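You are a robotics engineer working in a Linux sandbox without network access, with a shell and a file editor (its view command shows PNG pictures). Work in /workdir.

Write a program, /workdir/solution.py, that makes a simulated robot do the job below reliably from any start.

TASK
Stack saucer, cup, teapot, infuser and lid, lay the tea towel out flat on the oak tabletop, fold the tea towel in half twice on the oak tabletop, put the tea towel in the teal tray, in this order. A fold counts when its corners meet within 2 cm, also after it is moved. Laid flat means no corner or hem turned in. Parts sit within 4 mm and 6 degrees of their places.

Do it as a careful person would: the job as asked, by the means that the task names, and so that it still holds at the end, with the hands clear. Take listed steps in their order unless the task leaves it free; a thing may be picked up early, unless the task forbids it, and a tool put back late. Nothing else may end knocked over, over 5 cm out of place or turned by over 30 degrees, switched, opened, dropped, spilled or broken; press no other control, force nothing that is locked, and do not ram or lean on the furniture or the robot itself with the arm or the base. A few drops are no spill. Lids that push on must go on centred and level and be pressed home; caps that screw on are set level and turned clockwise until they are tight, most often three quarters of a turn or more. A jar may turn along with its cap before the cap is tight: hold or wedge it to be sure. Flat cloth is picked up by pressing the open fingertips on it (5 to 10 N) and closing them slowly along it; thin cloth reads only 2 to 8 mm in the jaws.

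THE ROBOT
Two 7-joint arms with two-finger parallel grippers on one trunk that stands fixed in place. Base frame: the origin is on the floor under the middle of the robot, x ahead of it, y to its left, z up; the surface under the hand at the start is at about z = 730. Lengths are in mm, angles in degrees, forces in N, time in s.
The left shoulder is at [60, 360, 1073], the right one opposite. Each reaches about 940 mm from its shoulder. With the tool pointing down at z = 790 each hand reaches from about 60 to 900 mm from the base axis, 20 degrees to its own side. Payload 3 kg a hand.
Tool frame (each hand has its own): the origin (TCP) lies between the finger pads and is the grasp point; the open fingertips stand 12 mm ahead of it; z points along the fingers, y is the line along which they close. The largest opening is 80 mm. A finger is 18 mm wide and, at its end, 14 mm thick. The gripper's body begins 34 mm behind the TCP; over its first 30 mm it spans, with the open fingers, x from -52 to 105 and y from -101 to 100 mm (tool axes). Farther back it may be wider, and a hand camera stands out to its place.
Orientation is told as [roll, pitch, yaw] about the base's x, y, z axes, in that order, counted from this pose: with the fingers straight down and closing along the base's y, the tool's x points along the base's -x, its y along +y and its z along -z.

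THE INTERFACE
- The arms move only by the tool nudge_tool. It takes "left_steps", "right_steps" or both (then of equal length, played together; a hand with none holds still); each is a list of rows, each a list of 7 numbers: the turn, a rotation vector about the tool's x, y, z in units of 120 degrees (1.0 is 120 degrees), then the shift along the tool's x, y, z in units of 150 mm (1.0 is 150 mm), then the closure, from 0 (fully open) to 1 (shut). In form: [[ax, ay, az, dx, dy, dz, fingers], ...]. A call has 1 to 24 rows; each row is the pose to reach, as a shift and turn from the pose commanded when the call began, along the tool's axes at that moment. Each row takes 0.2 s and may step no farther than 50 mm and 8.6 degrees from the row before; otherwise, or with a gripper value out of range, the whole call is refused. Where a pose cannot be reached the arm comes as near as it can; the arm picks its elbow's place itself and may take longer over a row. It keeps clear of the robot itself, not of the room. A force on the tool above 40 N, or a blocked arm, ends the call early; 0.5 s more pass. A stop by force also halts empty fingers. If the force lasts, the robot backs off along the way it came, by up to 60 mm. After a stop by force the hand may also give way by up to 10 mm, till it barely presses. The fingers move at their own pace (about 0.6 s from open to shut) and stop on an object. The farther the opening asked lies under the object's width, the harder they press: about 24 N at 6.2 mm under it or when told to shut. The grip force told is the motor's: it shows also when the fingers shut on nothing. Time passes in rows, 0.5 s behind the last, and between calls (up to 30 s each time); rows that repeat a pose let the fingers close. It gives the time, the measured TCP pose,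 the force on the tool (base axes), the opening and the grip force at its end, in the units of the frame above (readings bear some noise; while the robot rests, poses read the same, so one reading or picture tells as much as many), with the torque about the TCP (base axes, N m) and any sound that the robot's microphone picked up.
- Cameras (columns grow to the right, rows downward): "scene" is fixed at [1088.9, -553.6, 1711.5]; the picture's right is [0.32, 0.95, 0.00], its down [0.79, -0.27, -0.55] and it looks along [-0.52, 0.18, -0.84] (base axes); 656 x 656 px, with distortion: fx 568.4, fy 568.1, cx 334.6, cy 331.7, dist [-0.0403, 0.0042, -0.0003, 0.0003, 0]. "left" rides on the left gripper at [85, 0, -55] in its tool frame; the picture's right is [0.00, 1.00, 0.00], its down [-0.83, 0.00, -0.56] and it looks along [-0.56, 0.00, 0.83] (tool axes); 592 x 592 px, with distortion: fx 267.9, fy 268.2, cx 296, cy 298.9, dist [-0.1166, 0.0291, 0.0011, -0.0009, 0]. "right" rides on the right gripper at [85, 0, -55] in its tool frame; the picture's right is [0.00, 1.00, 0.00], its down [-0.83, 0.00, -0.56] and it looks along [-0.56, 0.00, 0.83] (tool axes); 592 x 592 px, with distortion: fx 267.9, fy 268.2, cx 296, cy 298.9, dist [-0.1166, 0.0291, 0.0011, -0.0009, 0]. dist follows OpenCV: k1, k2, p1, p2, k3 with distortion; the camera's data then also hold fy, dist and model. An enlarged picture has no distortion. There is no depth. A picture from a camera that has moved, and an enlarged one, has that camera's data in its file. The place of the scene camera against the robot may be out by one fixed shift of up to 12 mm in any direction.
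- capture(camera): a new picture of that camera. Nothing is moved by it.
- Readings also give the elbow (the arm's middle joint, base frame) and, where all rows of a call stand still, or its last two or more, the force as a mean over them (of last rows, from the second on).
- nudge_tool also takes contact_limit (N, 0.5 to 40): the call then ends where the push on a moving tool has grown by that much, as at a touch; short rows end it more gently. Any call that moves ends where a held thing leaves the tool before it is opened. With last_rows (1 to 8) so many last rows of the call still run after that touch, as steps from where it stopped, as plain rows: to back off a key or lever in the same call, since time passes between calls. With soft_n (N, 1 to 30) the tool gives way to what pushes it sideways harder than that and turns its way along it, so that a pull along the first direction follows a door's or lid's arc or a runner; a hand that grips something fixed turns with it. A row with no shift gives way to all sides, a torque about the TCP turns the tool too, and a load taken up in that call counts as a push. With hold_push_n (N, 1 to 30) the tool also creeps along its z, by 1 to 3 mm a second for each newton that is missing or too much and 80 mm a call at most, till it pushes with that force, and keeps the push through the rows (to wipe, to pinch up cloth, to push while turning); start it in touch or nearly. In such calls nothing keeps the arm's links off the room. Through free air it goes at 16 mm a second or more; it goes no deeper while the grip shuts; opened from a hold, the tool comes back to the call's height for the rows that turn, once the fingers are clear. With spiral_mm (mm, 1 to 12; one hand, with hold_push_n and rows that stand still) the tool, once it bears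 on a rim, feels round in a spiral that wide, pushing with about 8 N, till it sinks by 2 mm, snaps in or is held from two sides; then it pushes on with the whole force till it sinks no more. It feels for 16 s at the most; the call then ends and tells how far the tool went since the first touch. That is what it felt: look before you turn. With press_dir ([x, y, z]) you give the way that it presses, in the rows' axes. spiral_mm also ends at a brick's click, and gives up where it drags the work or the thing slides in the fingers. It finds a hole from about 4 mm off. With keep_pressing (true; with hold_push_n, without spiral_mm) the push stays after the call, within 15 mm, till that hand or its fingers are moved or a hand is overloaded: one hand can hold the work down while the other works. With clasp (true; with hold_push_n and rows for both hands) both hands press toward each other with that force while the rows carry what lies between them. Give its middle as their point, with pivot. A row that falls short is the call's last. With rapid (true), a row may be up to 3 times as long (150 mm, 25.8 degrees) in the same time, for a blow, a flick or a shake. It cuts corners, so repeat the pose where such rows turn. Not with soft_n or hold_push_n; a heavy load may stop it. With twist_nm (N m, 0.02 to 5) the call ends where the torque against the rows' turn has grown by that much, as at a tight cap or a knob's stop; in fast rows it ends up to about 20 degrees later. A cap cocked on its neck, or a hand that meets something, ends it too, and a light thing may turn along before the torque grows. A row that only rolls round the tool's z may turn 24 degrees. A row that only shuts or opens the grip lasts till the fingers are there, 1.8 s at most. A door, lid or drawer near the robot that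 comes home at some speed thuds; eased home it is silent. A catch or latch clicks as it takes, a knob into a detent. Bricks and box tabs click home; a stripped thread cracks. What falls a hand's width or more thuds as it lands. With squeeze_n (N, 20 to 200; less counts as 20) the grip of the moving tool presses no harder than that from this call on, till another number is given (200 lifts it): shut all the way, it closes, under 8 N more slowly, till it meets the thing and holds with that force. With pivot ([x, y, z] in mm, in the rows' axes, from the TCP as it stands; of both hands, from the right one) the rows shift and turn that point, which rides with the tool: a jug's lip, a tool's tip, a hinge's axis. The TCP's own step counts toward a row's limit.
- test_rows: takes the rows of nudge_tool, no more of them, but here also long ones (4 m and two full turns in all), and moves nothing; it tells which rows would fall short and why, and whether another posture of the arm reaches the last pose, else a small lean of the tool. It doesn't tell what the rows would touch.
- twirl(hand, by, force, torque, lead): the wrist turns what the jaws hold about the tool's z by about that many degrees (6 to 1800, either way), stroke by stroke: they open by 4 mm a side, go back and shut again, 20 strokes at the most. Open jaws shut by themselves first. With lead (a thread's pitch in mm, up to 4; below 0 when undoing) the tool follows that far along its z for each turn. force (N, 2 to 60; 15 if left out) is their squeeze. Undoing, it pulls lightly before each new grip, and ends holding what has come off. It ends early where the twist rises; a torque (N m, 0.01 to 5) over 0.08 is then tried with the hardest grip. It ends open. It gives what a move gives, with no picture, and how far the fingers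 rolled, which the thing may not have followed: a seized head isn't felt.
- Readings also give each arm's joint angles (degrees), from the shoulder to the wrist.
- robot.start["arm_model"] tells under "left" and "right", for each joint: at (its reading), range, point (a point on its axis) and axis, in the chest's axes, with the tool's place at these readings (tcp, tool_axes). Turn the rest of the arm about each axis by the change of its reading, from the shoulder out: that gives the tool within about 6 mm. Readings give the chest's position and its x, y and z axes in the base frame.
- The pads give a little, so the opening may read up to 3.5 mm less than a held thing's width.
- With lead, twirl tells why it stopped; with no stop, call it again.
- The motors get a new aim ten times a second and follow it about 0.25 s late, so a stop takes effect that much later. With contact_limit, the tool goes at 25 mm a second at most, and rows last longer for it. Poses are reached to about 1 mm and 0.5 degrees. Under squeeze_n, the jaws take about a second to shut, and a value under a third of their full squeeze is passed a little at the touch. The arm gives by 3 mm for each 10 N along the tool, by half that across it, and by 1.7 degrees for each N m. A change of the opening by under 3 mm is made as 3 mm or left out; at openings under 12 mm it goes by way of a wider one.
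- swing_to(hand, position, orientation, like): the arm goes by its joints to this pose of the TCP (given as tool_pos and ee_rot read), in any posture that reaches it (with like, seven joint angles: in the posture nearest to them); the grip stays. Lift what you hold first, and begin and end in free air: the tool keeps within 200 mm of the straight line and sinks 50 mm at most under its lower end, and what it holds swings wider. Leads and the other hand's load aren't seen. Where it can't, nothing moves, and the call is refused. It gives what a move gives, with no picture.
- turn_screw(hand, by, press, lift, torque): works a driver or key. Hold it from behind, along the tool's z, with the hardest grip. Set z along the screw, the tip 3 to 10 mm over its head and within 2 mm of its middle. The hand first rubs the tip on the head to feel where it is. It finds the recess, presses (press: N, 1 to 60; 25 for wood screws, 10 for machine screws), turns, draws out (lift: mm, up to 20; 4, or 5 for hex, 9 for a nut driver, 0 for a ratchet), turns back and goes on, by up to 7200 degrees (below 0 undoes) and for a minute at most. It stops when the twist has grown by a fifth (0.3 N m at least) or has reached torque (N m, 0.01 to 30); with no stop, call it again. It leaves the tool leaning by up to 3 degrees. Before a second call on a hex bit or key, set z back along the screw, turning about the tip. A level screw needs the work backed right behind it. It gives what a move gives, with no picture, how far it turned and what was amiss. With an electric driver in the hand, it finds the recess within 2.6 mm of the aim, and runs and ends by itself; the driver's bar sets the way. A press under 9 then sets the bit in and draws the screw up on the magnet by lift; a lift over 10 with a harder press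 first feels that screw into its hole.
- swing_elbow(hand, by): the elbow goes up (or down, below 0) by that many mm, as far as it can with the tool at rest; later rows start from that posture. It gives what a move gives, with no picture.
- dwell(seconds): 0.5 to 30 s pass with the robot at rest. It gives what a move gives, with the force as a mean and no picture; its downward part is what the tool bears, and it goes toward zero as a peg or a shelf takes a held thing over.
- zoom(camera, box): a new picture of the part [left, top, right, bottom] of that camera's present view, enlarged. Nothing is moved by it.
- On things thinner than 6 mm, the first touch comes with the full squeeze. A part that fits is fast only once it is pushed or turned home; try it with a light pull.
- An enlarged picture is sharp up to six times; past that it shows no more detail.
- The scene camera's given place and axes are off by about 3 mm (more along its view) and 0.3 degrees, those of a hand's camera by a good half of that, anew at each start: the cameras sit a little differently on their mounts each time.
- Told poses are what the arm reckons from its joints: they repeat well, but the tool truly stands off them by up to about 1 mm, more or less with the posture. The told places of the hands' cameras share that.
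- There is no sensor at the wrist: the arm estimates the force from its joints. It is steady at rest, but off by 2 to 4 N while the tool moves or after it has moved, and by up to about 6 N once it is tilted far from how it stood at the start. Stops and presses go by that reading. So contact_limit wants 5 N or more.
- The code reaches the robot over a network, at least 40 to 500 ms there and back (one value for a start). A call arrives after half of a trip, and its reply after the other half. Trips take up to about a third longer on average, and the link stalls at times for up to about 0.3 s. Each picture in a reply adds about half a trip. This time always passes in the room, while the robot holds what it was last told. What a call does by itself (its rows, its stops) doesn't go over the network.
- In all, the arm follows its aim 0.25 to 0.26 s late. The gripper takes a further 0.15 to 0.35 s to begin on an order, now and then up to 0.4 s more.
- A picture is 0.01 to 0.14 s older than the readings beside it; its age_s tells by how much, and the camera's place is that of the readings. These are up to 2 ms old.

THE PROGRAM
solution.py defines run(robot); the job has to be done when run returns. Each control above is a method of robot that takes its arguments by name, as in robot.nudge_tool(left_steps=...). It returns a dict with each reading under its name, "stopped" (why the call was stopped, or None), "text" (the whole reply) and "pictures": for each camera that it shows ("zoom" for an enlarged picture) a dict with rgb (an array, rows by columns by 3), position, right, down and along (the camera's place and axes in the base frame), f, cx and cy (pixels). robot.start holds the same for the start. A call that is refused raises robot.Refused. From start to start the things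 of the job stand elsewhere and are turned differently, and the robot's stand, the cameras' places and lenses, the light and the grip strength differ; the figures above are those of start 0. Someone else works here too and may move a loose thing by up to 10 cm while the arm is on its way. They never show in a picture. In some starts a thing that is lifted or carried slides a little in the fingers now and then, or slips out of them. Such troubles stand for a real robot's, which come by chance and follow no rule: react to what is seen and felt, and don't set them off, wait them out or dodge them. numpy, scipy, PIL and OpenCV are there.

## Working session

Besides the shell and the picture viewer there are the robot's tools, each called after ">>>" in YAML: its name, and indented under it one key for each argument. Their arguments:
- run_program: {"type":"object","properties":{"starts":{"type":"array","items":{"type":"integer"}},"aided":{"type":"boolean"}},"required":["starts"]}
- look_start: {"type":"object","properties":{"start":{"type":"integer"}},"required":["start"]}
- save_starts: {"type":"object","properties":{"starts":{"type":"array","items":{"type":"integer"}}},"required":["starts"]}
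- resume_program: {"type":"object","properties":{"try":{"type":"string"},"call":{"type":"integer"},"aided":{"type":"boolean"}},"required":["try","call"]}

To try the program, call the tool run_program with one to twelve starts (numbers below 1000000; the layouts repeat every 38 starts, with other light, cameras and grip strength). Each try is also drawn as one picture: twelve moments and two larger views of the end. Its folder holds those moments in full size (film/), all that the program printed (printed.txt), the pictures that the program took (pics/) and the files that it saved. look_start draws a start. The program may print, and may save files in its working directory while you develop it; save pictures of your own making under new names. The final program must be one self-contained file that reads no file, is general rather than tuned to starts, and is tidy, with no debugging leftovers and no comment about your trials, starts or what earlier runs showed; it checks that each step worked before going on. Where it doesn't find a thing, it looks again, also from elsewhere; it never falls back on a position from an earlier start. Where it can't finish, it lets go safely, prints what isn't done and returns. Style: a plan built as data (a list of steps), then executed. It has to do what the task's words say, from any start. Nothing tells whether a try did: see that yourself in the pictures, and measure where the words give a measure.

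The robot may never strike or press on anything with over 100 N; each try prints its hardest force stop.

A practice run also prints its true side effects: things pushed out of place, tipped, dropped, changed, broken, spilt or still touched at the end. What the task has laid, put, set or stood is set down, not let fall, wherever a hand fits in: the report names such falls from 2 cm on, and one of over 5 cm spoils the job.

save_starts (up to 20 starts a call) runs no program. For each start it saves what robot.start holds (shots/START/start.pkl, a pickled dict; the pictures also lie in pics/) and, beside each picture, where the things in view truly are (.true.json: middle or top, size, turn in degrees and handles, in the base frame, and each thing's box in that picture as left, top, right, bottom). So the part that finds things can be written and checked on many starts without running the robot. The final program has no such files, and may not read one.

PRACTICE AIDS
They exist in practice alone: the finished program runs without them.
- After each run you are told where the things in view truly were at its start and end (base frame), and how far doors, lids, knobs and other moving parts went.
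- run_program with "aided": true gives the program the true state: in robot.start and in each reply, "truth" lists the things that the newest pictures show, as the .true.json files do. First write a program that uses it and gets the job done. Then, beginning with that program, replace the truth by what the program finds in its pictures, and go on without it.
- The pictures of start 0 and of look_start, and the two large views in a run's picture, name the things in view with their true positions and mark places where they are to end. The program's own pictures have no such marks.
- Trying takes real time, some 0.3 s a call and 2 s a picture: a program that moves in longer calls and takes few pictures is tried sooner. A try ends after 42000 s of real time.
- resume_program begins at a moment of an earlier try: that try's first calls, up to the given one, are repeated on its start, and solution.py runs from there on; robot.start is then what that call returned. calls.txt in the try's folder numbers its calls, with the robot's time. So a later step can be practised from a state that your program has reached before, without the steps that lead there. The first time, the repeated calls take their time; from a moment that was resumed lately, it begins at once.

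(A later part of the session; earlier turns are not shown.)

```bash
cd /workdir; cat dev/cloth.py
```

```text
# ---------------------------------------------------------------- seeing the towel

TOWEL = np.array([392.0, 270.0])


def yellowness(view):
    red, yellow, _ = np.moveaxis(view.tones, -1, 0)
    return (ramp(yellow - red, 0.28, 0.62) * ramp(red, -0.2, -0.05)).astype(np.float32)


def outer_contour(mask):
    """The columns and rows round a mask's largest patch."""
    return max(cv2.findContours(mask.astype(np.uint8), cv2.RETR_EXTERNAL, cv2.CHAIN_APPROX_NONE)[0], key=len)[:, 0]


@dataclass
class Tip:
    """A pointed place of the outline, with ways to pinch it: a cost, the middle and the tool's yaw."""
    point: np.ndarray
    angle: float
    pinches: list


class Outline:
    """The towel as it shows from above: its area, its middle, and points 2 mm apart round its rim."""
    CELL = 1.5

    def __init__(self, views, table):
        points = table.grid(TABLE_HALF[0] + 45.0, TABLE_HALF[1], self.CELL, 2.0)[:-int(45.0 / self.CELL)]
        cover, count = pooled(views, [yellowness(view) for view in views], points)
        labels, number = ndimage.label(ndimage.binary_opening(ndimage.gaussian_filter(cover, 0.7) > 0.5))
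        sizes = np.bincount(labels.ravel(), minlength=2)[1:] * self.CELL ** 2
        if sizes.max() < 1500.0:
            raise Failed("the towel was not seen")
        mask = ndimage.binary_fill_holes(labels == np.argmax(sizes) + 1)
        self.area, self.middle = mask.sum() * self.CELL ** 2, points[mask].mean(0)
        columns, rows = outer_contour(mask).T
        rim = ndimage.gaussian_filter1d(points[rows, columns], 1.0, axis=0, mode="wrap")
        length = np.cumsum(norm(rim - np.roll(rim, 1, 0)))
        chosen = np.searchsorted(length, np.arange(0.0, length[-1], 2.0))
        self.rim, self.sure = rim[chosen], ndimage.binary_erosion(count > 0, iterations=3, border_value=1)[rows, columns][chosen]
        if np.cross(self.rim, np.roll(self.rim, -1, 0))[:, 2].sum() < 0:
            self.rim, self.sure = self.rim[::-1], self.sure[::-1]
        self.rim += np.cross(unit(np.roll(self.rim, -2, 0) - np.roll(self.rim, 2, 0)), UP) * self.CELL / 2

    def tips(self):
        rim, count = self.rim, len(self.rim)
        ahead, behind = np.roll(rim, -18, 0) - rim, np.roll(rim, 18, 0) - rim
        angle = (heading(behind) - heading(ahead)) % 360.0
        sharpest = (angle == ndimage.minimum_filter1d(angle, 31, mode="wrap")) & (angle < 140.0)
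        tips = []
        for i in np.flatnonzero(sharpest & ndimage.minimum_filter1d(self.sure, 31, mode="wrap")):
            pinches = []
            for way in (1, -1):
                near, middle, far, across = (rim[(i + way * k) % count] for k in (4, 15, 27, -15))
                inward = np.cross(UP, unit(far - near)) * way
                point = middle + inward * min(12.0, norm(across - middle) / 2)
                pinches += [(abs(skew) / 4.0, point, heading(inward) + skew) for skew in (0.0, -20.0, 20.0)]
            inward = unit(unit(ahead[i]) + unit(behind[i]))
            pinches += [(12.0, rim[i] + inward * 34.0, heading(inward) + 90.0), (18.0, rim[i] + inward * 34.0, heading(inward))]
            tips.append(Tip(rim[i], angle[i], pinches))
        return tips

    def box(self, angle):
        """The frame and the size of the rectangle that the rim follows, with u nearest to this heading."""
        centre, _, turned = cv2.minAreaRect(self.rim[:, :2].astype(np.float32))
        frame = Frame((*centre, 0.0), angle + wrap(turned - angle, 90.0))
        for _ in range(3):
            local = frame.local(self.rim)[:, :2]
            half, sides, slopes = np.abs(local).max(0), np.zeros((2, 2)), []
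            for axis, sign in product((0, 1), (-1, 1)):
                on = (local[:, axis] * sign > half[axis] / 2) & (np.abs(local[:, 1 - axis]) < 0.7 * half[1 - axis])
                along, out = local[on, 1 - axis], local[on, axis]
                if on.sum() < 10:
                    return frame, 2 * half
                sides[axis, (sign + 1) // 2] = np.median(out)
                slopes.append((np.polyfit(along, out, 1)[0] * (1 if axis else -1), half[1 - axis] ** 2))
            slope = np.average(np.array(slopes)[:, 0], weights=np.array(slopes)[:, 1])
            frame = Frame(frame.at(*sides.mean(1)), frame.angle + np.degrees(np.arctan(slope)))
        return frame, sides[:, 1] - sides[:, 0]

    def edges_across(self, frame, u, band=25.0):
        """Where the rim lies on both sides of a frame's u axis, near this place along it."""
        local = frame.local(self.rim)
        near = local[np.abs(local[:, 0] - u) < band, 1]
        if not (np.any(near < 0) and np.any(near > 0)):
            raise Failed("the towel has lost its shape")
        return np.array([np.median(near[near < 0]), np.median(near[near > 0])])

    def dents(self, frame, size):
        """How far the rim stays from each corner of a rectangle, and its deepest dent anywhere."""
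        corners = frame.at(size[0] / 2 * np.array([-1, -1, 1, 1]), size[1] / 2 * np.array([-1, 1, -1, 1]), 2.0)
        return norm(self.rim - corners[:, None]).min(1), -frame.outside(size / 2, self.rim).min()


def see_towel(job, closely=False):
    """The outline of the towel on the table. Closely takes two looks from right above it."""
    views = []
    for place in (job.towel, job.table.at(-120.0, -150.0), job.table.at(-120.0, 120.0), job.table.at(100.0, 0.0)):
        if closely and not views:
            hand = job.hover(place, 360.0)
            views.append(job.capture(hand))
            job.turn_half_round(hand)
            views.append(job.capture(hand))
        else:
            views.append(job.look(place, 430.0))
        try:
            outline = Outline(views, job.table)
        except Failed:
            continue
        job.towel = outline.middle
        note('towel', outline)
        if outline.sure.mean() > 0.97 or len(views) > 3:
            return outline
    raise Failed("the towel was not found")


def lower_tips(view, guess):
    """Rays to the lowest places of the hanging towel's outline in a picture, with the outline's angle at each.

    Cloth seen edge-on is pale, so the outline takes in whatever is faintly yellow and joins the plainly yellow part.
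    """
    across = np.cross(unit(at_height(guess - view.origin, 0.0)), UP)
    points = guess + np.arange(-200.0, 200.0)[:, None] * across + np.arange(-150.0, 310.0)[:, None, None] * UP
    tones, seen = view.sample(view.tones, points)
    red, yellow, _ = np.moveaxis(tones, -1, 0)
    labels = ndimage.label(seen & (yellow - red > 0.45) & (red > -0.1))[0]
    plain = np.isin(labels, np.flatnonzero(np.bincount(labels.ravel())[1:] > 300) + 1)
    if not plain.any():
        raise Failed("the hanging towel was not seen")
    tint, away = yellow - 0.7 * np.abs(red), ndimage.distance_transform_edt(~plain)
    faint = seen & (away < 55.0) & (tint > np.median(tint[(away > 25.0) & (away < 90.0)]) + 0.1)
    labels = ndimage.label(faint | plain, np.ones((3, 3)))[0]
    rim = outer_contour(labels == np.argmax(np.bincount(labels[plain])))
    before, after = (unit(np.roll(rim, way * 14, 0) - rim) for way in (1, -1))
    angle = np.degrees(np.arccos(np.clip(np.sum(before * after, -1), -1.0, 1.0)))
    height = rim[:, 1] + angle / 8.0
    lowest = np.flatnonzero((height == ndimage.minimum_filter1d(height, 41, mode="wrap")) & (height < height.min() + 70.0))
    return [(unit(points[rim[i, 1], rim[i, 0]] - view.origin), angle[i]) for i in sorted(lowest, key=height.take)[:4]]


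def lowest_point(views, guess):
    """The lowest place of the hanging towel on which the views agree, and whether it is plainly a corner."""
    options = []
    for tips in product(*(lower_tips(view, guess) for view in views)):
        off_ray = [np.eye(3) - np.outer(ray, ray) for ray, _ in tips]
        point = np.linalg.solve(sum(off_ray), sum(x @ view.origin for x, view in zip(off_ray, views)))
        miss = max(norm(x @ (point - view.origin)) for x, view in zip(off_ray, views))
        angle = max(angle for _, angle in tips)
        options.append((point[2] + 8.0 * miss + angle / 4.0, point, miss < 12.0 and angle < 130.0))
    return min(options, key=lambda option: option[0])[1:]


# ---------------------------------------------------------------- handling cloth

def clear_of_trays(job, points):
    return np.minimum(job.tray.outside(TRAY_HALF, points), job.tea_tray.outside(TEA_TRAY_HALF, points))


def clear_of_china(job, points, radius=0.0):
    """How far points, or level discs round them, are from the tea things with their handles."""
    room = np.inf
    for part, placing in job.placings.items():
        reach = max([part.radius] + [r for r, _ in part.limbs]) / 2 + part.radius / 2
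        beside = norm((points - placing.foot)[..., :2]) - reach - radius
        room = np.minimum(room, np.maximum(beside, points[..., 2] - placing.foot[2] - part.height))
    return room


def arm_room(job, hand, p, axes):
    """How far a whole arm stays above the trays and off the tea things."""
    undersides = posed_balls(hand, p, axes) - UP * BALLS[:, None]
    return min(clear_of_china(job, undersides, BALLS).min(), undersides[:, 2].min() - TABLE_Z - TRAY_RIM)


def asides(stage):
    """How two hands that are close lean their tools toward each other, which keeps the arms apart."""
    if len(stage) == 1:
        return dict.fromkeys(stage, 0.0)
    across = at_height(stage["right"][0] - stage["left"][0], 0.0)
    aside = unit(across) * 0.36 * ramp(-norm(across), -340.0, -300.0)[..., None]
    return {"left": aside, "right": -aside}


def poses_of(stage):
    return {hand: (stage[hand][0], leant_for_reach(hand, *stage[hand], aside)) for hand, aside in asides(stage).items()}


def stage_cost(job, stage):
    """The cost of hands at places, given as {hand: (positions, yaws)} for any number of candidates at once."""
    cost, arms = 0.0, []
    for hand, aside in asides(stage).items():
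        p, yaw = stage[hand]
        pointing, reached = pointing_for_reach(hand, p, aside)
        arms.append(arm_balls(hand, p, pointing, yaw))
        cost = cost + 30.0 * (1.0 + pointing[..., 2]) + ~reached * IMPOSSIBLE
        cost = cost + lacking(160.0 - np.abs(wrist_roll(hand, p, yaw)), 25.0, 4.0)
        gripper = arms[-1][..., :6, :] - UP * 35.0
        room = clear_of_china(job, gripper, 45.0).min(-1)
        cost = cost + lacking(room, 35.0, 4.0) + lacking(room, 20.0, 1.0)
        over_table = job.table.outside(TABLE_HALF, gripper) < 45.0
        cost = cost + (lacking(gripper[..., 2], TABLE_Z + 30.0, 2.0) * over_table).max(-1)
        cost = cost + lacking(np.maximum(clear_of_trays(job, p), p[..., 2] - TABLE_Z - 15.0), 55.0, 1.5)
        cost = cost + lacking(p[..., 0], 230.0) + lacking(-job.table.local(p)[..., 0], 100.0 - TABLE_HALF[0], 2.0)
    return cost + crowding(*arms, *(SHOULDER[other(hand)][None] for hand in stage if len(stage) == 1))


def candidate(index, shape, stage):
    """One candidate's stage out of a stage of many."""
    return {hand: (np.broadcast_to(p, (*shape, 3))[index], np.broadcast_to(yaw, shape)[index])
            for hand, (p, yaw) in stage.items()}


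def legs_through(job, stages):
    """Legs through stages, with the tools leant for reach. Two hands turn round each other without parting."""
    now = {hand: (p, yaw_of(axes)) for hand, (p, axes) in job.rig.aim.items()}
    legs = []
    for stage in stages:
        rolls = {hand: [wrist_roll(hand, *now[hand]), wrist_roll(hand, *stage[hand])] for hand in stage}
        parts = max(max(abs(rolls[hand][1] - rolls[hand][0]) / 60.0, norm(p - now[hand][0]) / 170.0)
                    for hand, (p, _) in stage.items())
        for share in np.linspace(0.0, 1.0, int(parts) + 2)[1:]:
            places = {hand: now[hand][0] + (p - now[hand][0]) * share for hand, (p, _) in stage.items()}
            if len(stage) == 2:
                spans = [at_height(x["left"][0] - x["right"][0], 0.0) for x in (now, stage)]
                angle = heading(spans[0]) + wrap(heading(spans[1]) - heading(spans[0])) * share
                half = bearing(angle) * np.interp(share, (0, 1), norm(spans)) / 2
                middle = (places["left"] + places["right"]) / 2
                places = {hand: at_height(middle + half * side, places[hand][2]) for hand, side in zip(HANDS, (1, -1))}
            legs.append(poses_of({hand: (p, np.interp(share, (0, 1), rolls[hand]) - wrist_roll(hand, p, 0.0))
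                                  for hand, p in places.items()}))
        now.update(stage)
    return legs


def choose(job, what, costs, stages_of):
    """The index of the cheapest candidate whose stages clear everything and pass a dry run."""
    order, posts = np.argsort(costs, axis=None), job.posts()
    for flat in order[RANKS[RANKS < len(order)]]:
        index = np.unravel_index(flat, costs.shape)
        if costs[index] < IMPOSSIBLE:
            legs = legs_through(job, stages_of(index))
            room = min(job.clearance(*pose, 20.0, posts) for row in job.rig.samples(legs, 60.0, 30.0)[1:] for *pose, _ in row.values())
            note('choose', what[:22], costs[index], room, [(hand[0], job.table.local(p).astype(int), int(wrap(y - job.table.angle))) for hand, (p, y) in stages_of(index)[-1].items()] if room > 9 else '')
            if room > 9.0 and job.rig.can(legs):
                return index
    raise Failed("no way was found to " + what)


def convey(job, stages, step=40.0):
    """Takes the cloth through stages and checks that the hands still have it."""
    arrived = job.rig.play(legs_through(job, stages), step=step)
    note('convey', 'towel')
    if not all(job.holds(hand) for stage in stages for hand in stage):
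        raise Failed("the towel slipped out of the fingers")
    if not arrived:
        raise Failed("the hands did not get through with the towel")


def raised(job, hands, h):
    """The stage in which the hands have risen, if need be, to a height above the table."""
    aims = {hand: job.rig.aim[hand] for hand in hands}
    return {hand: (at_height(p, max(p[2], TABLE_Z + h)), yaw_of(axes)) for hand, (p, axes) in aims.items()}


def press_poses(job, hand, ways, gap):
    """Costs and poses for setting both fingertips on the cloth, from ways to do so: a cost, the middle and the yaw."""
    posts, options = job.posts(), []
    for (extra, point, yaw), half_turn, lean in product(ways, (0.0, 180.0), (0.0, 10.0, -10.0, 20.0, -20.0, 30.0, -30.0)):
        axes = tool_axes(yaw + half_turn, lean)
        p = at_height(point, TABLE_Z + 2.0 - TIP * axes[2, 2] + 9.0 * abs(axes[2, 0]))
        cost = extra + job.pose_cost(hand, p, axes, gap, posts) + abs(lean)
        if cost < IMPOSSIBLE:
            options.append((cost + job.turn_cost(hand, p, axes) / 4, {hand: (p, axes)}))
    return options


def press_pairs(job, ways, gap):
    """The same for both hands at once, from each hand's ways."""
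    options = [press_poses(job, hand, ways[hand], gap) for hand in HANDS]
    if not all(options):
        return []
    left, right = (np.array([posed_balls(hand, *poses[hand]) for _, poses in some]) for hand, some in zip(HANDS, options))
    crowds = crowding(left[:, None], right) / 2
    return [(a[0] + b[0] + crowd, {**a[1], **b[1]})
            for (a, b), crowd in zip(product(*options), crowds.ravel()) if crowd < IMPOSSIBLE / 2]


def reachable(job, options, gap):
    """The poses of the cheapest option (cost, {hand: pose}) that a dry run finds a way to."""
    options = sorted((option for option in options if option[0] < IMPOSSIBLE), key=lambda option: option[0])
    for rank in RANKS[RANKS < len(options)]:
        poses = options[rank][1]
        job.park(*(hand for hand in HANDS if hand not in poses or rank > 2))
        above = {hand: (p + UP * 60.0, axes, gap) for hand, (p, axes) in poses.items()}
        if job.rig.can(job.legs_to(above) + [poses]):
            note('reach', rank, options[rank][0], [(hand[0], job.table.local(p)[:2], yaw_of(axes) - job.table.angle, np.degrees(np.arccos(-axes[2, 2] * 0.999999))) for hand, (p, axes) in poses.items()])
            return poses
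    raise Failed("the hands do not get to the towel")


def press(job, poses, gap, force, close):
    """Presses the open fingertips on the cloth at poses ({hand: (position, axes)}) and may close them along it."""
    rig = job.rig
    job.go({hand: (p + UP * 60.0, axes, gap) for hand, (p, axes) in poses.items()})
    rig.play([{hand: (p + UP * h,) for hand, (p, _) in poses.items()} for h in (12.0, 4.0)], step=26.0)
    upright = all(axes[2, 2] < -0.999 for _, axes in poses.values())
    for hands in [list(poses)] if upright else [[hand] for hand in poses]:
        push = dict(hold_push_n=force, press_dir=[float(x) for x in -poses[hands[0]][1][2]])
        legs = [dict(dict.fromkeys(hands, ()), rows=6)]
        if close:
            legs += [dict(dict.fromkeys(hands, (None, None, 22.0)), rows=3), dict.fromkeys(hands, (None, None, 0.0))]
        if not rig.play(legs, **push) and close and rig.reading["stopped"]:
            rig.play([dict(dict.fromkeys(hands, ()), rows=4)], **push)


def pinch(job, poses, gap, force=9.0):
    """Pinches up the cloth at poses. Tells whether every hand has it."""
    job.cornered -= set(poses)
    press(job, poses, gap, force, True)
    job.rig.play([{hand: (job.rig.aim[hand][0] + UP * 8.0,) for hand in poses}])
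    note('pinch', [job.rig.width(hand) for hand in poses], 'towel')
    return all(job.holds(hand) for hand in poses)


def release(job, hands, gap=50.0):
    rig = job.rig
    if not hands:
        return
    job.cornered -= set(hands)
    rig.play([dict.fromkeys(hands, (None, None, gap))])
    rig.play([{hand: (rig.aim[hand][0] + UP * 90.0,) for hand in hands}], step=30.0)


def stretch(job, longest):
    """Parts the hands slowly until the cloth between them is taut. Gives how far apart they then are."""
    rig = job.rig
    span = rig.aim["left"][0] - rig.aim["right"][0]
    outward = unit(span) * max(longest - norm(span), 6.0) / 2
    stage = {hand: (rig.aim[hand][0] + outward * side, yaw_of(rig.aim[hand][1])) for hand, side in zip(HANDS, (1, -1))}
    rig.play([poses_of(stage)], step=10.0, contact_limit=6.0)
    note('stretch', norm(rig.pose("left")[0] - rig.pose("right")[0]), 'towel')
    return norm(rig.pose("left")[0] - rig.pose("right")[0])
```

```bash
cd /workdir; cat dev/f1.py dev/x29.py dev/dbg.py dev/poses.py dev/m.sh dev/b.sh
```

```text
def fold_lengthwise(job, gap):
    outline = job.outline
    frame, size = outline.box(job.table.angle)
    ends = [frame.at(u, outline.edges_across(frame, u * 0.92).mean()) for u in (22.0 - size[0] / 2, size[0] / 2 - 22.0)]
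    angle = heading(ends[1] - ends[0])
    note('ends', [job.table.local(e) for e in ends], 'towel')
    poses = reachable(job, [option for near in HANDS for option in press_pairs(
        job, {near: [(0.0, ends[0], angle)], other(near): [(0.0, ends[1], angle)]}, gap)], gap)
    if not pinch(job, poses, gap):
        raise Failed("the towel's ends were not gripped")
    creases, sides = np.arange(20.0, 131.0, 10.0)[:, None], np.array([1.0, -1.0])

    def lay(crease, side):
        return [{hand: (at_height(p, TABLE_Z + h) + frame.v * np.asarray((crease - back) * side)[..., None], yaw_of(axes))
                 for hand, (p, axes) in poses.items()} for back, h in ((225, 170), (205, 135), (125, 95), (55, 50), (0, 22))]

    costs = sum(stage_cost(job, stage) for stage in lay(creases, sides)) + ((creases - 90.0) / 20.0) ** 2
    lift = raised(job, HANDS, 170.0)
    i, j = choose(job, "lay the fold down", costs, lambda i: [lift] + lay(creases[i[0], 0], sides[i[1]]))
    convey(job, [lift], step=30.0)
    convey(job, lay(creases[i, 0], sides[j]), step=25.0)
    release(job, HANDS)
    job.towel = frame.at(0.0, (creases[i, 0] - 60.0) * sides[j])
    job.outline = see_towel(job); job.side = sides[j]
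    frame, size = job.outline.box(job.table.angle)
    note('fold1', sides[j], job.table.local(frame.centre), frame.angle - job.table.angle, size, [np.diff(job.outline.edges_across(frame, u)) for u in (-160, 160)], 'towel'); miss(job, 'fold1')


def take_with_one_hand(job, point, yaw, gap, force, stages_of):
    options = []
    for hand in HANDS:
        for cost, poses in press_poses(job, hand, [(0.0, point, yaw)], gap):
            options.append((cost + sum(stage_cost(job, x) for x in stages_of(hand, yaw_of(poses[hand][1]))[:-2]), poses))
    poses = reachable(job, options, gap)
    if not pinch(job, poses, gap, force):
        raise Failed("the towel was not gripped")
    (hand, (_, axes)), = poses.items()
    return hand, stages_of(hand, yaw_of(axes))


def peek(job, p, r, what):
    v = View(job.rig.robot.start['pictures']['scene']) if 'scene' in job.rig.robot.start['pictures'] else None
    if v is None:
        if not hasattr(job, 'scene'): job.scene = job.rig.capture('scene')
        v = job.scene
    c = v.project(p); h = max(r * 568 / norm(p - v.origin), 30)
    job.rig.call('zoom', camera='scene', box=[int(x) for x in (*(c - h), *(c + h))]); miss(job, what + ' #%d' % NCALL[0])
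def slide(job, point, yaw, shift, gap, force=7.0):
    options = []
    for hand in HANDS:
        for cost, poses in press_poses(job, hand, [(0.0, point, yaw)], gap):
            p, axes = poses[hand]
            options.append((cost + job.pose_cost(hand, p + shift, axes, gap, job.posts()) + 30 * (hand == 'left'), poses))
    poses = reachable(job, options, gap); hand, = poses
    press(job, poses, gap, force, False)
    job.rig.move(hand, (job.rig.aim[hand][0] + shift,), (), step=15.0, hold_push_n=force)
    return hand

def fold_across(job):
    rig = job.rig
    frame, size = job.outline.box(job.table.angle)
    shift = job.table.u * 135.0
    hand = slide(job, frame.at(0, 0), frame.angle + 90, shift, OPEN)
    frame = Frame(frame.centre + shift, frame.angle); middle = frame.at(0, 0); yaw = yaw_of(rig.aim[hand][1])
    peek(job, middle, 220, 'slid')
    rig.play([{hand: (), 'rows': 3}, {hand: (None, None, 22.0), 'rows': 4}, {hand: (None, None, 0.0)}], hold_push_n=12.0)
    note('pinch', rig.width(hand)); peek(job, middle, 100, 'pinch2')
    for part in (((0, 50), (0, 110)), ((-120, 110),), ((-230, 115),), ((-270, 105), (-300, 60), (-315, 24))):
        convey(job, [{hand: (frame.at(u, 0, h), yaw)} for u, h in part], step=25.0); rig.move(hand, ()); peek(job, frame.at(part[-1][0] * 0.6 - 30, 0, 40), 170, 'roll')
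    release(job, [hand], 30.0)
    job.towel = frame.at(-240.0, 0.0)
    job.outline = see_towel(job)
    frame, size = job.outline.box(job.table.angle)
    note('fold2', job.table.local(frame.centre), frame.angle - job.table.angle, size, truth(job.rig, 'tea towel')['top_z'], 'towel'); miss(job, 'fold2')

def put_away(job):
    rig = job.rig
    frame, size = job.outline.box(job.table.angle)
    tray = Frame(job.tray.centre, frame.angle + wrap(job.tray.angle - frame.angle, 180.0))
    shift = -tray.u * tray.local(frame.centre)[0]
    hand = slide(job, frame.at(0, 0), frame.angle + 90, shift, OPEN); release(job, [hand], OPEN)
    frame = Frame(frame.centre + shift, frame.angle); peek(job, frame.centre, 150, 'slid')
    grip = frame.at(0.0, 18.0 - size[1] / 2); v0 = tray.local(grip)[1]

    def stages_of(hand, yaw):
        turned = yaw + tray.angle - frame.angle
        return [{hand: (tray.at(0, v, h), turned)} for v, h in ((v0 - 5, 45), (130, 70), (70, 70), (0, 62), (-52, 45), (-50, 28))]

    hand, stages = take_with_one_hand(job, grip, frame.angle, 60.0, 8.0, stages_of); peek(job, job.rig.aim[hand][0], 120, 'scoop')
    convey(job, stages[:3], step=20.0); job.rig.move(hand, ()); peek(job, job.rig.aim[hand][0], 150, 'rim')
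    convey(job, stages[3:], step=20.0)
    release(job, [hand], 26.0)
    job.towel = tray.centre
    job.outline = see_towel(job)
    note('tray', job.tray.outside(TRAY_HALF, job.outline.rim).max(), 'towel'); miss(job, 'tray')

def run(robot):
    job = Job(robot); JOB.append(job); setup(job)
    try:
        job.outline = true_outline(job)
        fold_lengthwise(job, 60.)
        fold_across(job)
        put_away(job)
    except Exception:
        import traceback; log(traceback.format_exc())


# ---- development only
import os, pickle, re, sys
START = int(re.search(r'start(\d+)', os.getcwd()).group(1)) if re.search(r'start(\d+)', os.getcwd()) else -1
LOG = open('log.txt', 'a', buffering=1) if START >= 0 else sys.stdout
TRUTH = {}
JOB = []
NCALL = [0]
def log(*a): print(*a, file=LOG)
def r1(v): return np.round(np.asarray(v, float), 1).tolist()
STD = ('time_s', 'left_', 'right_', 'chest', 'left joints', 'right joints')
_call = Rig.call
def _logged(self, control, **kw):
    t = time.time()
    if not TRUTH:
        for th in self.robot.start.get('truth') or []: TRUTH[th['name']] = th
    rep = _call(self, control, **kw); NCALL[0] += 1
    for th in rep.get('truth') or []: TRUTH[th['name']] = th
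    s = '#%d %s' % (NCALL[0], control)
    if control in ('nudge_tool', 'swing_to', 'dwell'):
        for h in HANDS:
            if h+'_steps' in kw or kw.get('hand') == h:
                s += ' %s[%d] %s %s F%s w%.1f/%.0f' % (h[0].upper(), len(kw.get(h+'_steps', [])), rep[h+'_tool_pos'], rep[h+'_ee_rot'], rep.get(h+'_mean force', rep[h+'_wrist_force']), rep[h+'_width'], rep[h+'_finger_force'])
        s += ' t=%s' % rep['time_s']
    else: s += ' %s' % kw.get('camera', '')
    if control == 'test_rows' and not any('would fall' in k for k in rep): return rep
    if control in ('capture', 'zoom'):
        pic = list(rep['pictures'].values())[0]
        os.makedirs('shots', exist_ok=True)
        cv2.imwrite('shots/%03d.png' % NCALL[0], np.asarray(pic['rgb'])[..., ::-1])
        pickle.dump(dict(pic={k: v for k, v in pic.items() if k != 'rgb'}, truth=dict(TRUTH), camera=kw['camera'], control=control,
                         cast=self.cast.get(kw['camera']), reading={k: v for k, v in self.reading.items() if k not in ('pictures', 'text', 'truth', 'arm_model')}), open('shots/%03d.pkl' % NCALL[0], 'wb'))
    extra = [l for l in rep.get('text', '').split('\n') if l and not l.startswith(STD)] if control not in ('capture', 'zoom') else []
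    log(s, 'real=%.0f' % (time.time()-t), ('STOP ' + str(rep['stopped'])) if rep.get('stopped') else '', *[e for e in extra if e != rep.get('stopped')])
    return rep
Rig.call = _logged
def truth(rig, name):
    if not TRUTH:
        for th in rig.robot.start.get('truth') or []: TRUTH[th['name']] = th
    return TRUTH[name]
def corners(rig, say=True):
    t = truth(rig, 'tea towel'); C = np.array(t['own_corners'])
    if say: log('   towel', C.astype(int).tolist(), t['lies_open'], t['top_z'], 'sides', [int(norm(C[i]-C[(i+1) % 4])) for i in range(4)])
    return C

NAMES = dict(saucer='blue-rimmed saucer', cup='wide teacup', teapot='little teapot', infuser='tea infuser', lid='teapot lid')
def fmt(a):
    if isinstance(a, Part):
        t = TRUTH.get(NAMES[a.name])
        if not t: return a.name
        c = np.array(t['centre'], float)-(14*bearing(t['yaw']) if a is CUP else 0)
        return '%s[true %s y%d t%d]' % (a.name, r1(c), t['yaw'], t['tilt'])
    if isinstance(a, Placing): return 'foot%s tilt%s h%.0f' % (r1(a.foot), r1(np.degrees(a.axis[:2])), a.handle)
    if isinstance(a, Frame): return 'frame%s %.1f' % (r1(a.centre[:2]), a.angle)
    if isinstance(a, View): return ''
    if isinstance(a, Outline): return 'outline(%.0f%% sure %.2f)' % (a.area/TOWEL.prod()*100, a.sure.mean())
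    if isinstance(a, str) and a == 'towel':
        t = TRUTH.get('tea towel')
        if not t or not JOB or not JOB[0].table: return a
        return 'TRUE%s %s' % (str([np.round(JOB[0].table.local(c)).astype(int).tolist() for c in t['own_corners']]).replace(' ', ''), t['lies_open'])
    if isinstance(a, str) and a == 'low' and 'tea towel' in TRUTH:
        C = np.array(TRUTH['tea towel']['own_corners']); i = np.argsort(C[:, 2]); return 'LOW%d%s next+%d' % (i[0], str(C[i[0]].astype(int).tolist()).replace(' ', ''), C[i[1], 2] - C[i[0], 2])
    if isinstance(a, str) and a == 'held' and 'tea towel' in TRUTH:
        C = np.array(TRUTH['tea towel']['own_corners']); rig = JOB[0].rig
        return ' '.join('%s:c%d@%d' % (h[0], np.argmin(norm(C - rig.pose(h)[0])), norm(C - rig.pose(h)[0]).min()) for h in HANDS) + ' sides' + str([int(norm(C[i] - C[(i + 1) % 4])) for i in range(4)]).replace(' ', '')
    if isinstance(a, (float, np.floating)): return '%.2f' % a
    if isinstance(a, np.ndarray): return str(r1(a))
    if isinstance(a, (tuple, list)): return '(' + ' '.join(fmt(x) for x in a) + ')'
    return str(a)
def note(*a): log('   >', *[fmt(x) for x in a])
POSES = {0: ([561.0, -400.0], 0.0, [493.0, -701.0], -2.0), 1: ([711.0, -50.0], 0.0, [643.0, -353.0], -1.0), 2: ([644.0, 78.0], 45.0, [783.0, -198.0], 47.0), 3: ([611.0, -50.0], 0.0, [537.0, -345.0], -3.0), 4: ([611.0, -400.0], 0.0, [490.0, -695.0], -5.0), 5: ([611.0, -400.0], 0.0, [543.0, -700.0], 1.0), 6: ([611.0, -50.0], 0.0, [524.0, -345.0], 5.0), 7: ([661.0, 0.0], 0.0, [622.0, -304.0], -3.0), 8: ([561.0, -400.0], 0.0, [475.0, -712.0], 0.0), 9: ([680.0, 43.0], 45.0, [825.0, -234.0], 46.0), 10: ([644.0, 149.0], 45.0, [824.0, -87.0], 46.0), 11: ([711.0, -50.0], 0.0, [607.0, -350.0], 1.0), 12: ([680.0, 114.0], 45.0, [817.0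, -166.0], 43.0), 13: ([680.0, 43.0], 45.0, [823.0, -226.0], 47.0), 14: ([680.0, 43.0], 45.0, [812.0, -248.0], 42.0), 15: ([611.0, -50.0], 0.0, [533.0, -353.0], -3.0), 16: ([611.0, -50.0], 0.0, [519.0, -351.0], 0.0), 17: ([661.0, 0.0], 0.0, [623.0, -301.0], -2.0), 18: ([680.0, 43.0], 45.0, [851.0, -217.0], 45.0), 19: ([611.0, -50.0], 0.0, [524.0, -347.0], -5.0), 20: ([680.0, 114.0], 45.0, [836.0, -144.0], 42.0), 21: ([611.0, -50.0], 0.0, [521.0, -358.0], -2.0), 22: ([680.0, 43.0], 45.0, [845.0, -197.0], 46.0), 23: ([680.0, 43.0], 45.0, [839.0, -238.0], 45.0), 24: ([680.0, 43.0], 45.0, [853.0, -209.0], 47.0), 25: ([611.0, -50.0], 0.0, [498.0, -354.0], -1.0), 26: ([511.0, -50.0], 0.0, [436.0, -351.0], 0.0), 27: ([511.0, -50.0], 0.0, [438.0, -351.0], 1.0), 28: ([661.0, 0.0], 0.0, [580.0, -306.0], -3.0), 29: ([644.0, 78.0], 45.0, [803.0, -178.0], 40.0), 30: ([680.0, 43.0], 45.0, [847.0, -207.0], 40.0), 31: ([680.0, 43.0], 45.0, [829.0, -221.0], 45.0), 32: ([511.0, -350.0], 0.0, [416.0, -652.0], 4.0), 33: ([661.0, 0.0], 0.0, [557.0, -295.0], -6.0), 34: ([644.0, 78.0], 45.0, [787.0, -205.0], 49.0), 35: ([611.0, -50.0], 0.0, [560.0, -340.0], -3.0), 36: ([680.0, 43.0], 45.0, [845.0, -198.0], 46.0), 37: ([680.0, 43.0], 45.0, [828.0, -227.0], 40.0)}

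def setup(job):
    c, a, b, ba = POSES[START % 38]; job.table = tb = Frame((*c, 0), a)
    job.tray = Frame((*b, 0), ba) if b else Frame(tb.at(-80, -300), a)
    job.tea_tray = Frame(tb.at(-71, 278), tb.angle); z = 4.
    for p in PARTS: job.placings[p] = Placing(tb.at(-176, 230, z), UP, tb.angle); z += p.seat
    job.placings[SAUCER] = Placing(tb.at(-176, 230, 4.), UP); job.towel = tb.at(-80, -20)
    job.placings[Part('other', 110., 72., 0, (), ())] = Placing(tb.at(0, 290, 4.), UP)
def true_outline(job):
    C = np.array(truth(job.rig, 'tea towel')['own_corners'], float); o = Outline.__new__(Outline)
    if np.cross(C[1] - C[0], C[2] - C[1])[2] < 0: C = C[::-1]
    o.rim = np.vstack([np.linspace(C[i], C[(i + 1) % 4], int(norm(C[i] - C[(i + 1) % 4]) / 2), endpoint=False) for i in range(4)]); o.middle = C.mean(0)
    return o
def miss(job, what):
    C = job.table.local(np.array(truth(job.rig, 'tea towel')['own_corners'], float))
    f = lambda v: str(np.round(v).astype(int).tolist()).replace(' ', '')
    log('   > MISS', what, 'pairs', f(C[0] - C[1]), f(C[3] - C[2]), 'cross', f((C[0] + C[1] - C[2] - C[3]) / 2), 'max', int(max(norm(a - b) for a, b in combinations(C, 2))), 't', job.rig.reading['time_s'])
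#!/bin/bash
cd /workdir; date; grep -E "MISS|pinch|fold1|fold2|reach|Trace|Error|Failed|iron|before|STOP|tray" runs/$1*/log.txt | grep -v test_rows | cut -c1-170; python dev/mont.py view/a.png ${2:-3} ${3:-380} $(ls runs/$1*/shots/*.png | tail -${4:-9})
#!/bin/bash
cd /workdir/dev; cat core.py sight.py tea.py job.py stack.py $(ls cloth.py towel.py fold.py 2>/dev/null) dbg.py poses.py $1.py > ../solution.py; python -c "import ast;ast.parse(open('../solution.py').read())"
```

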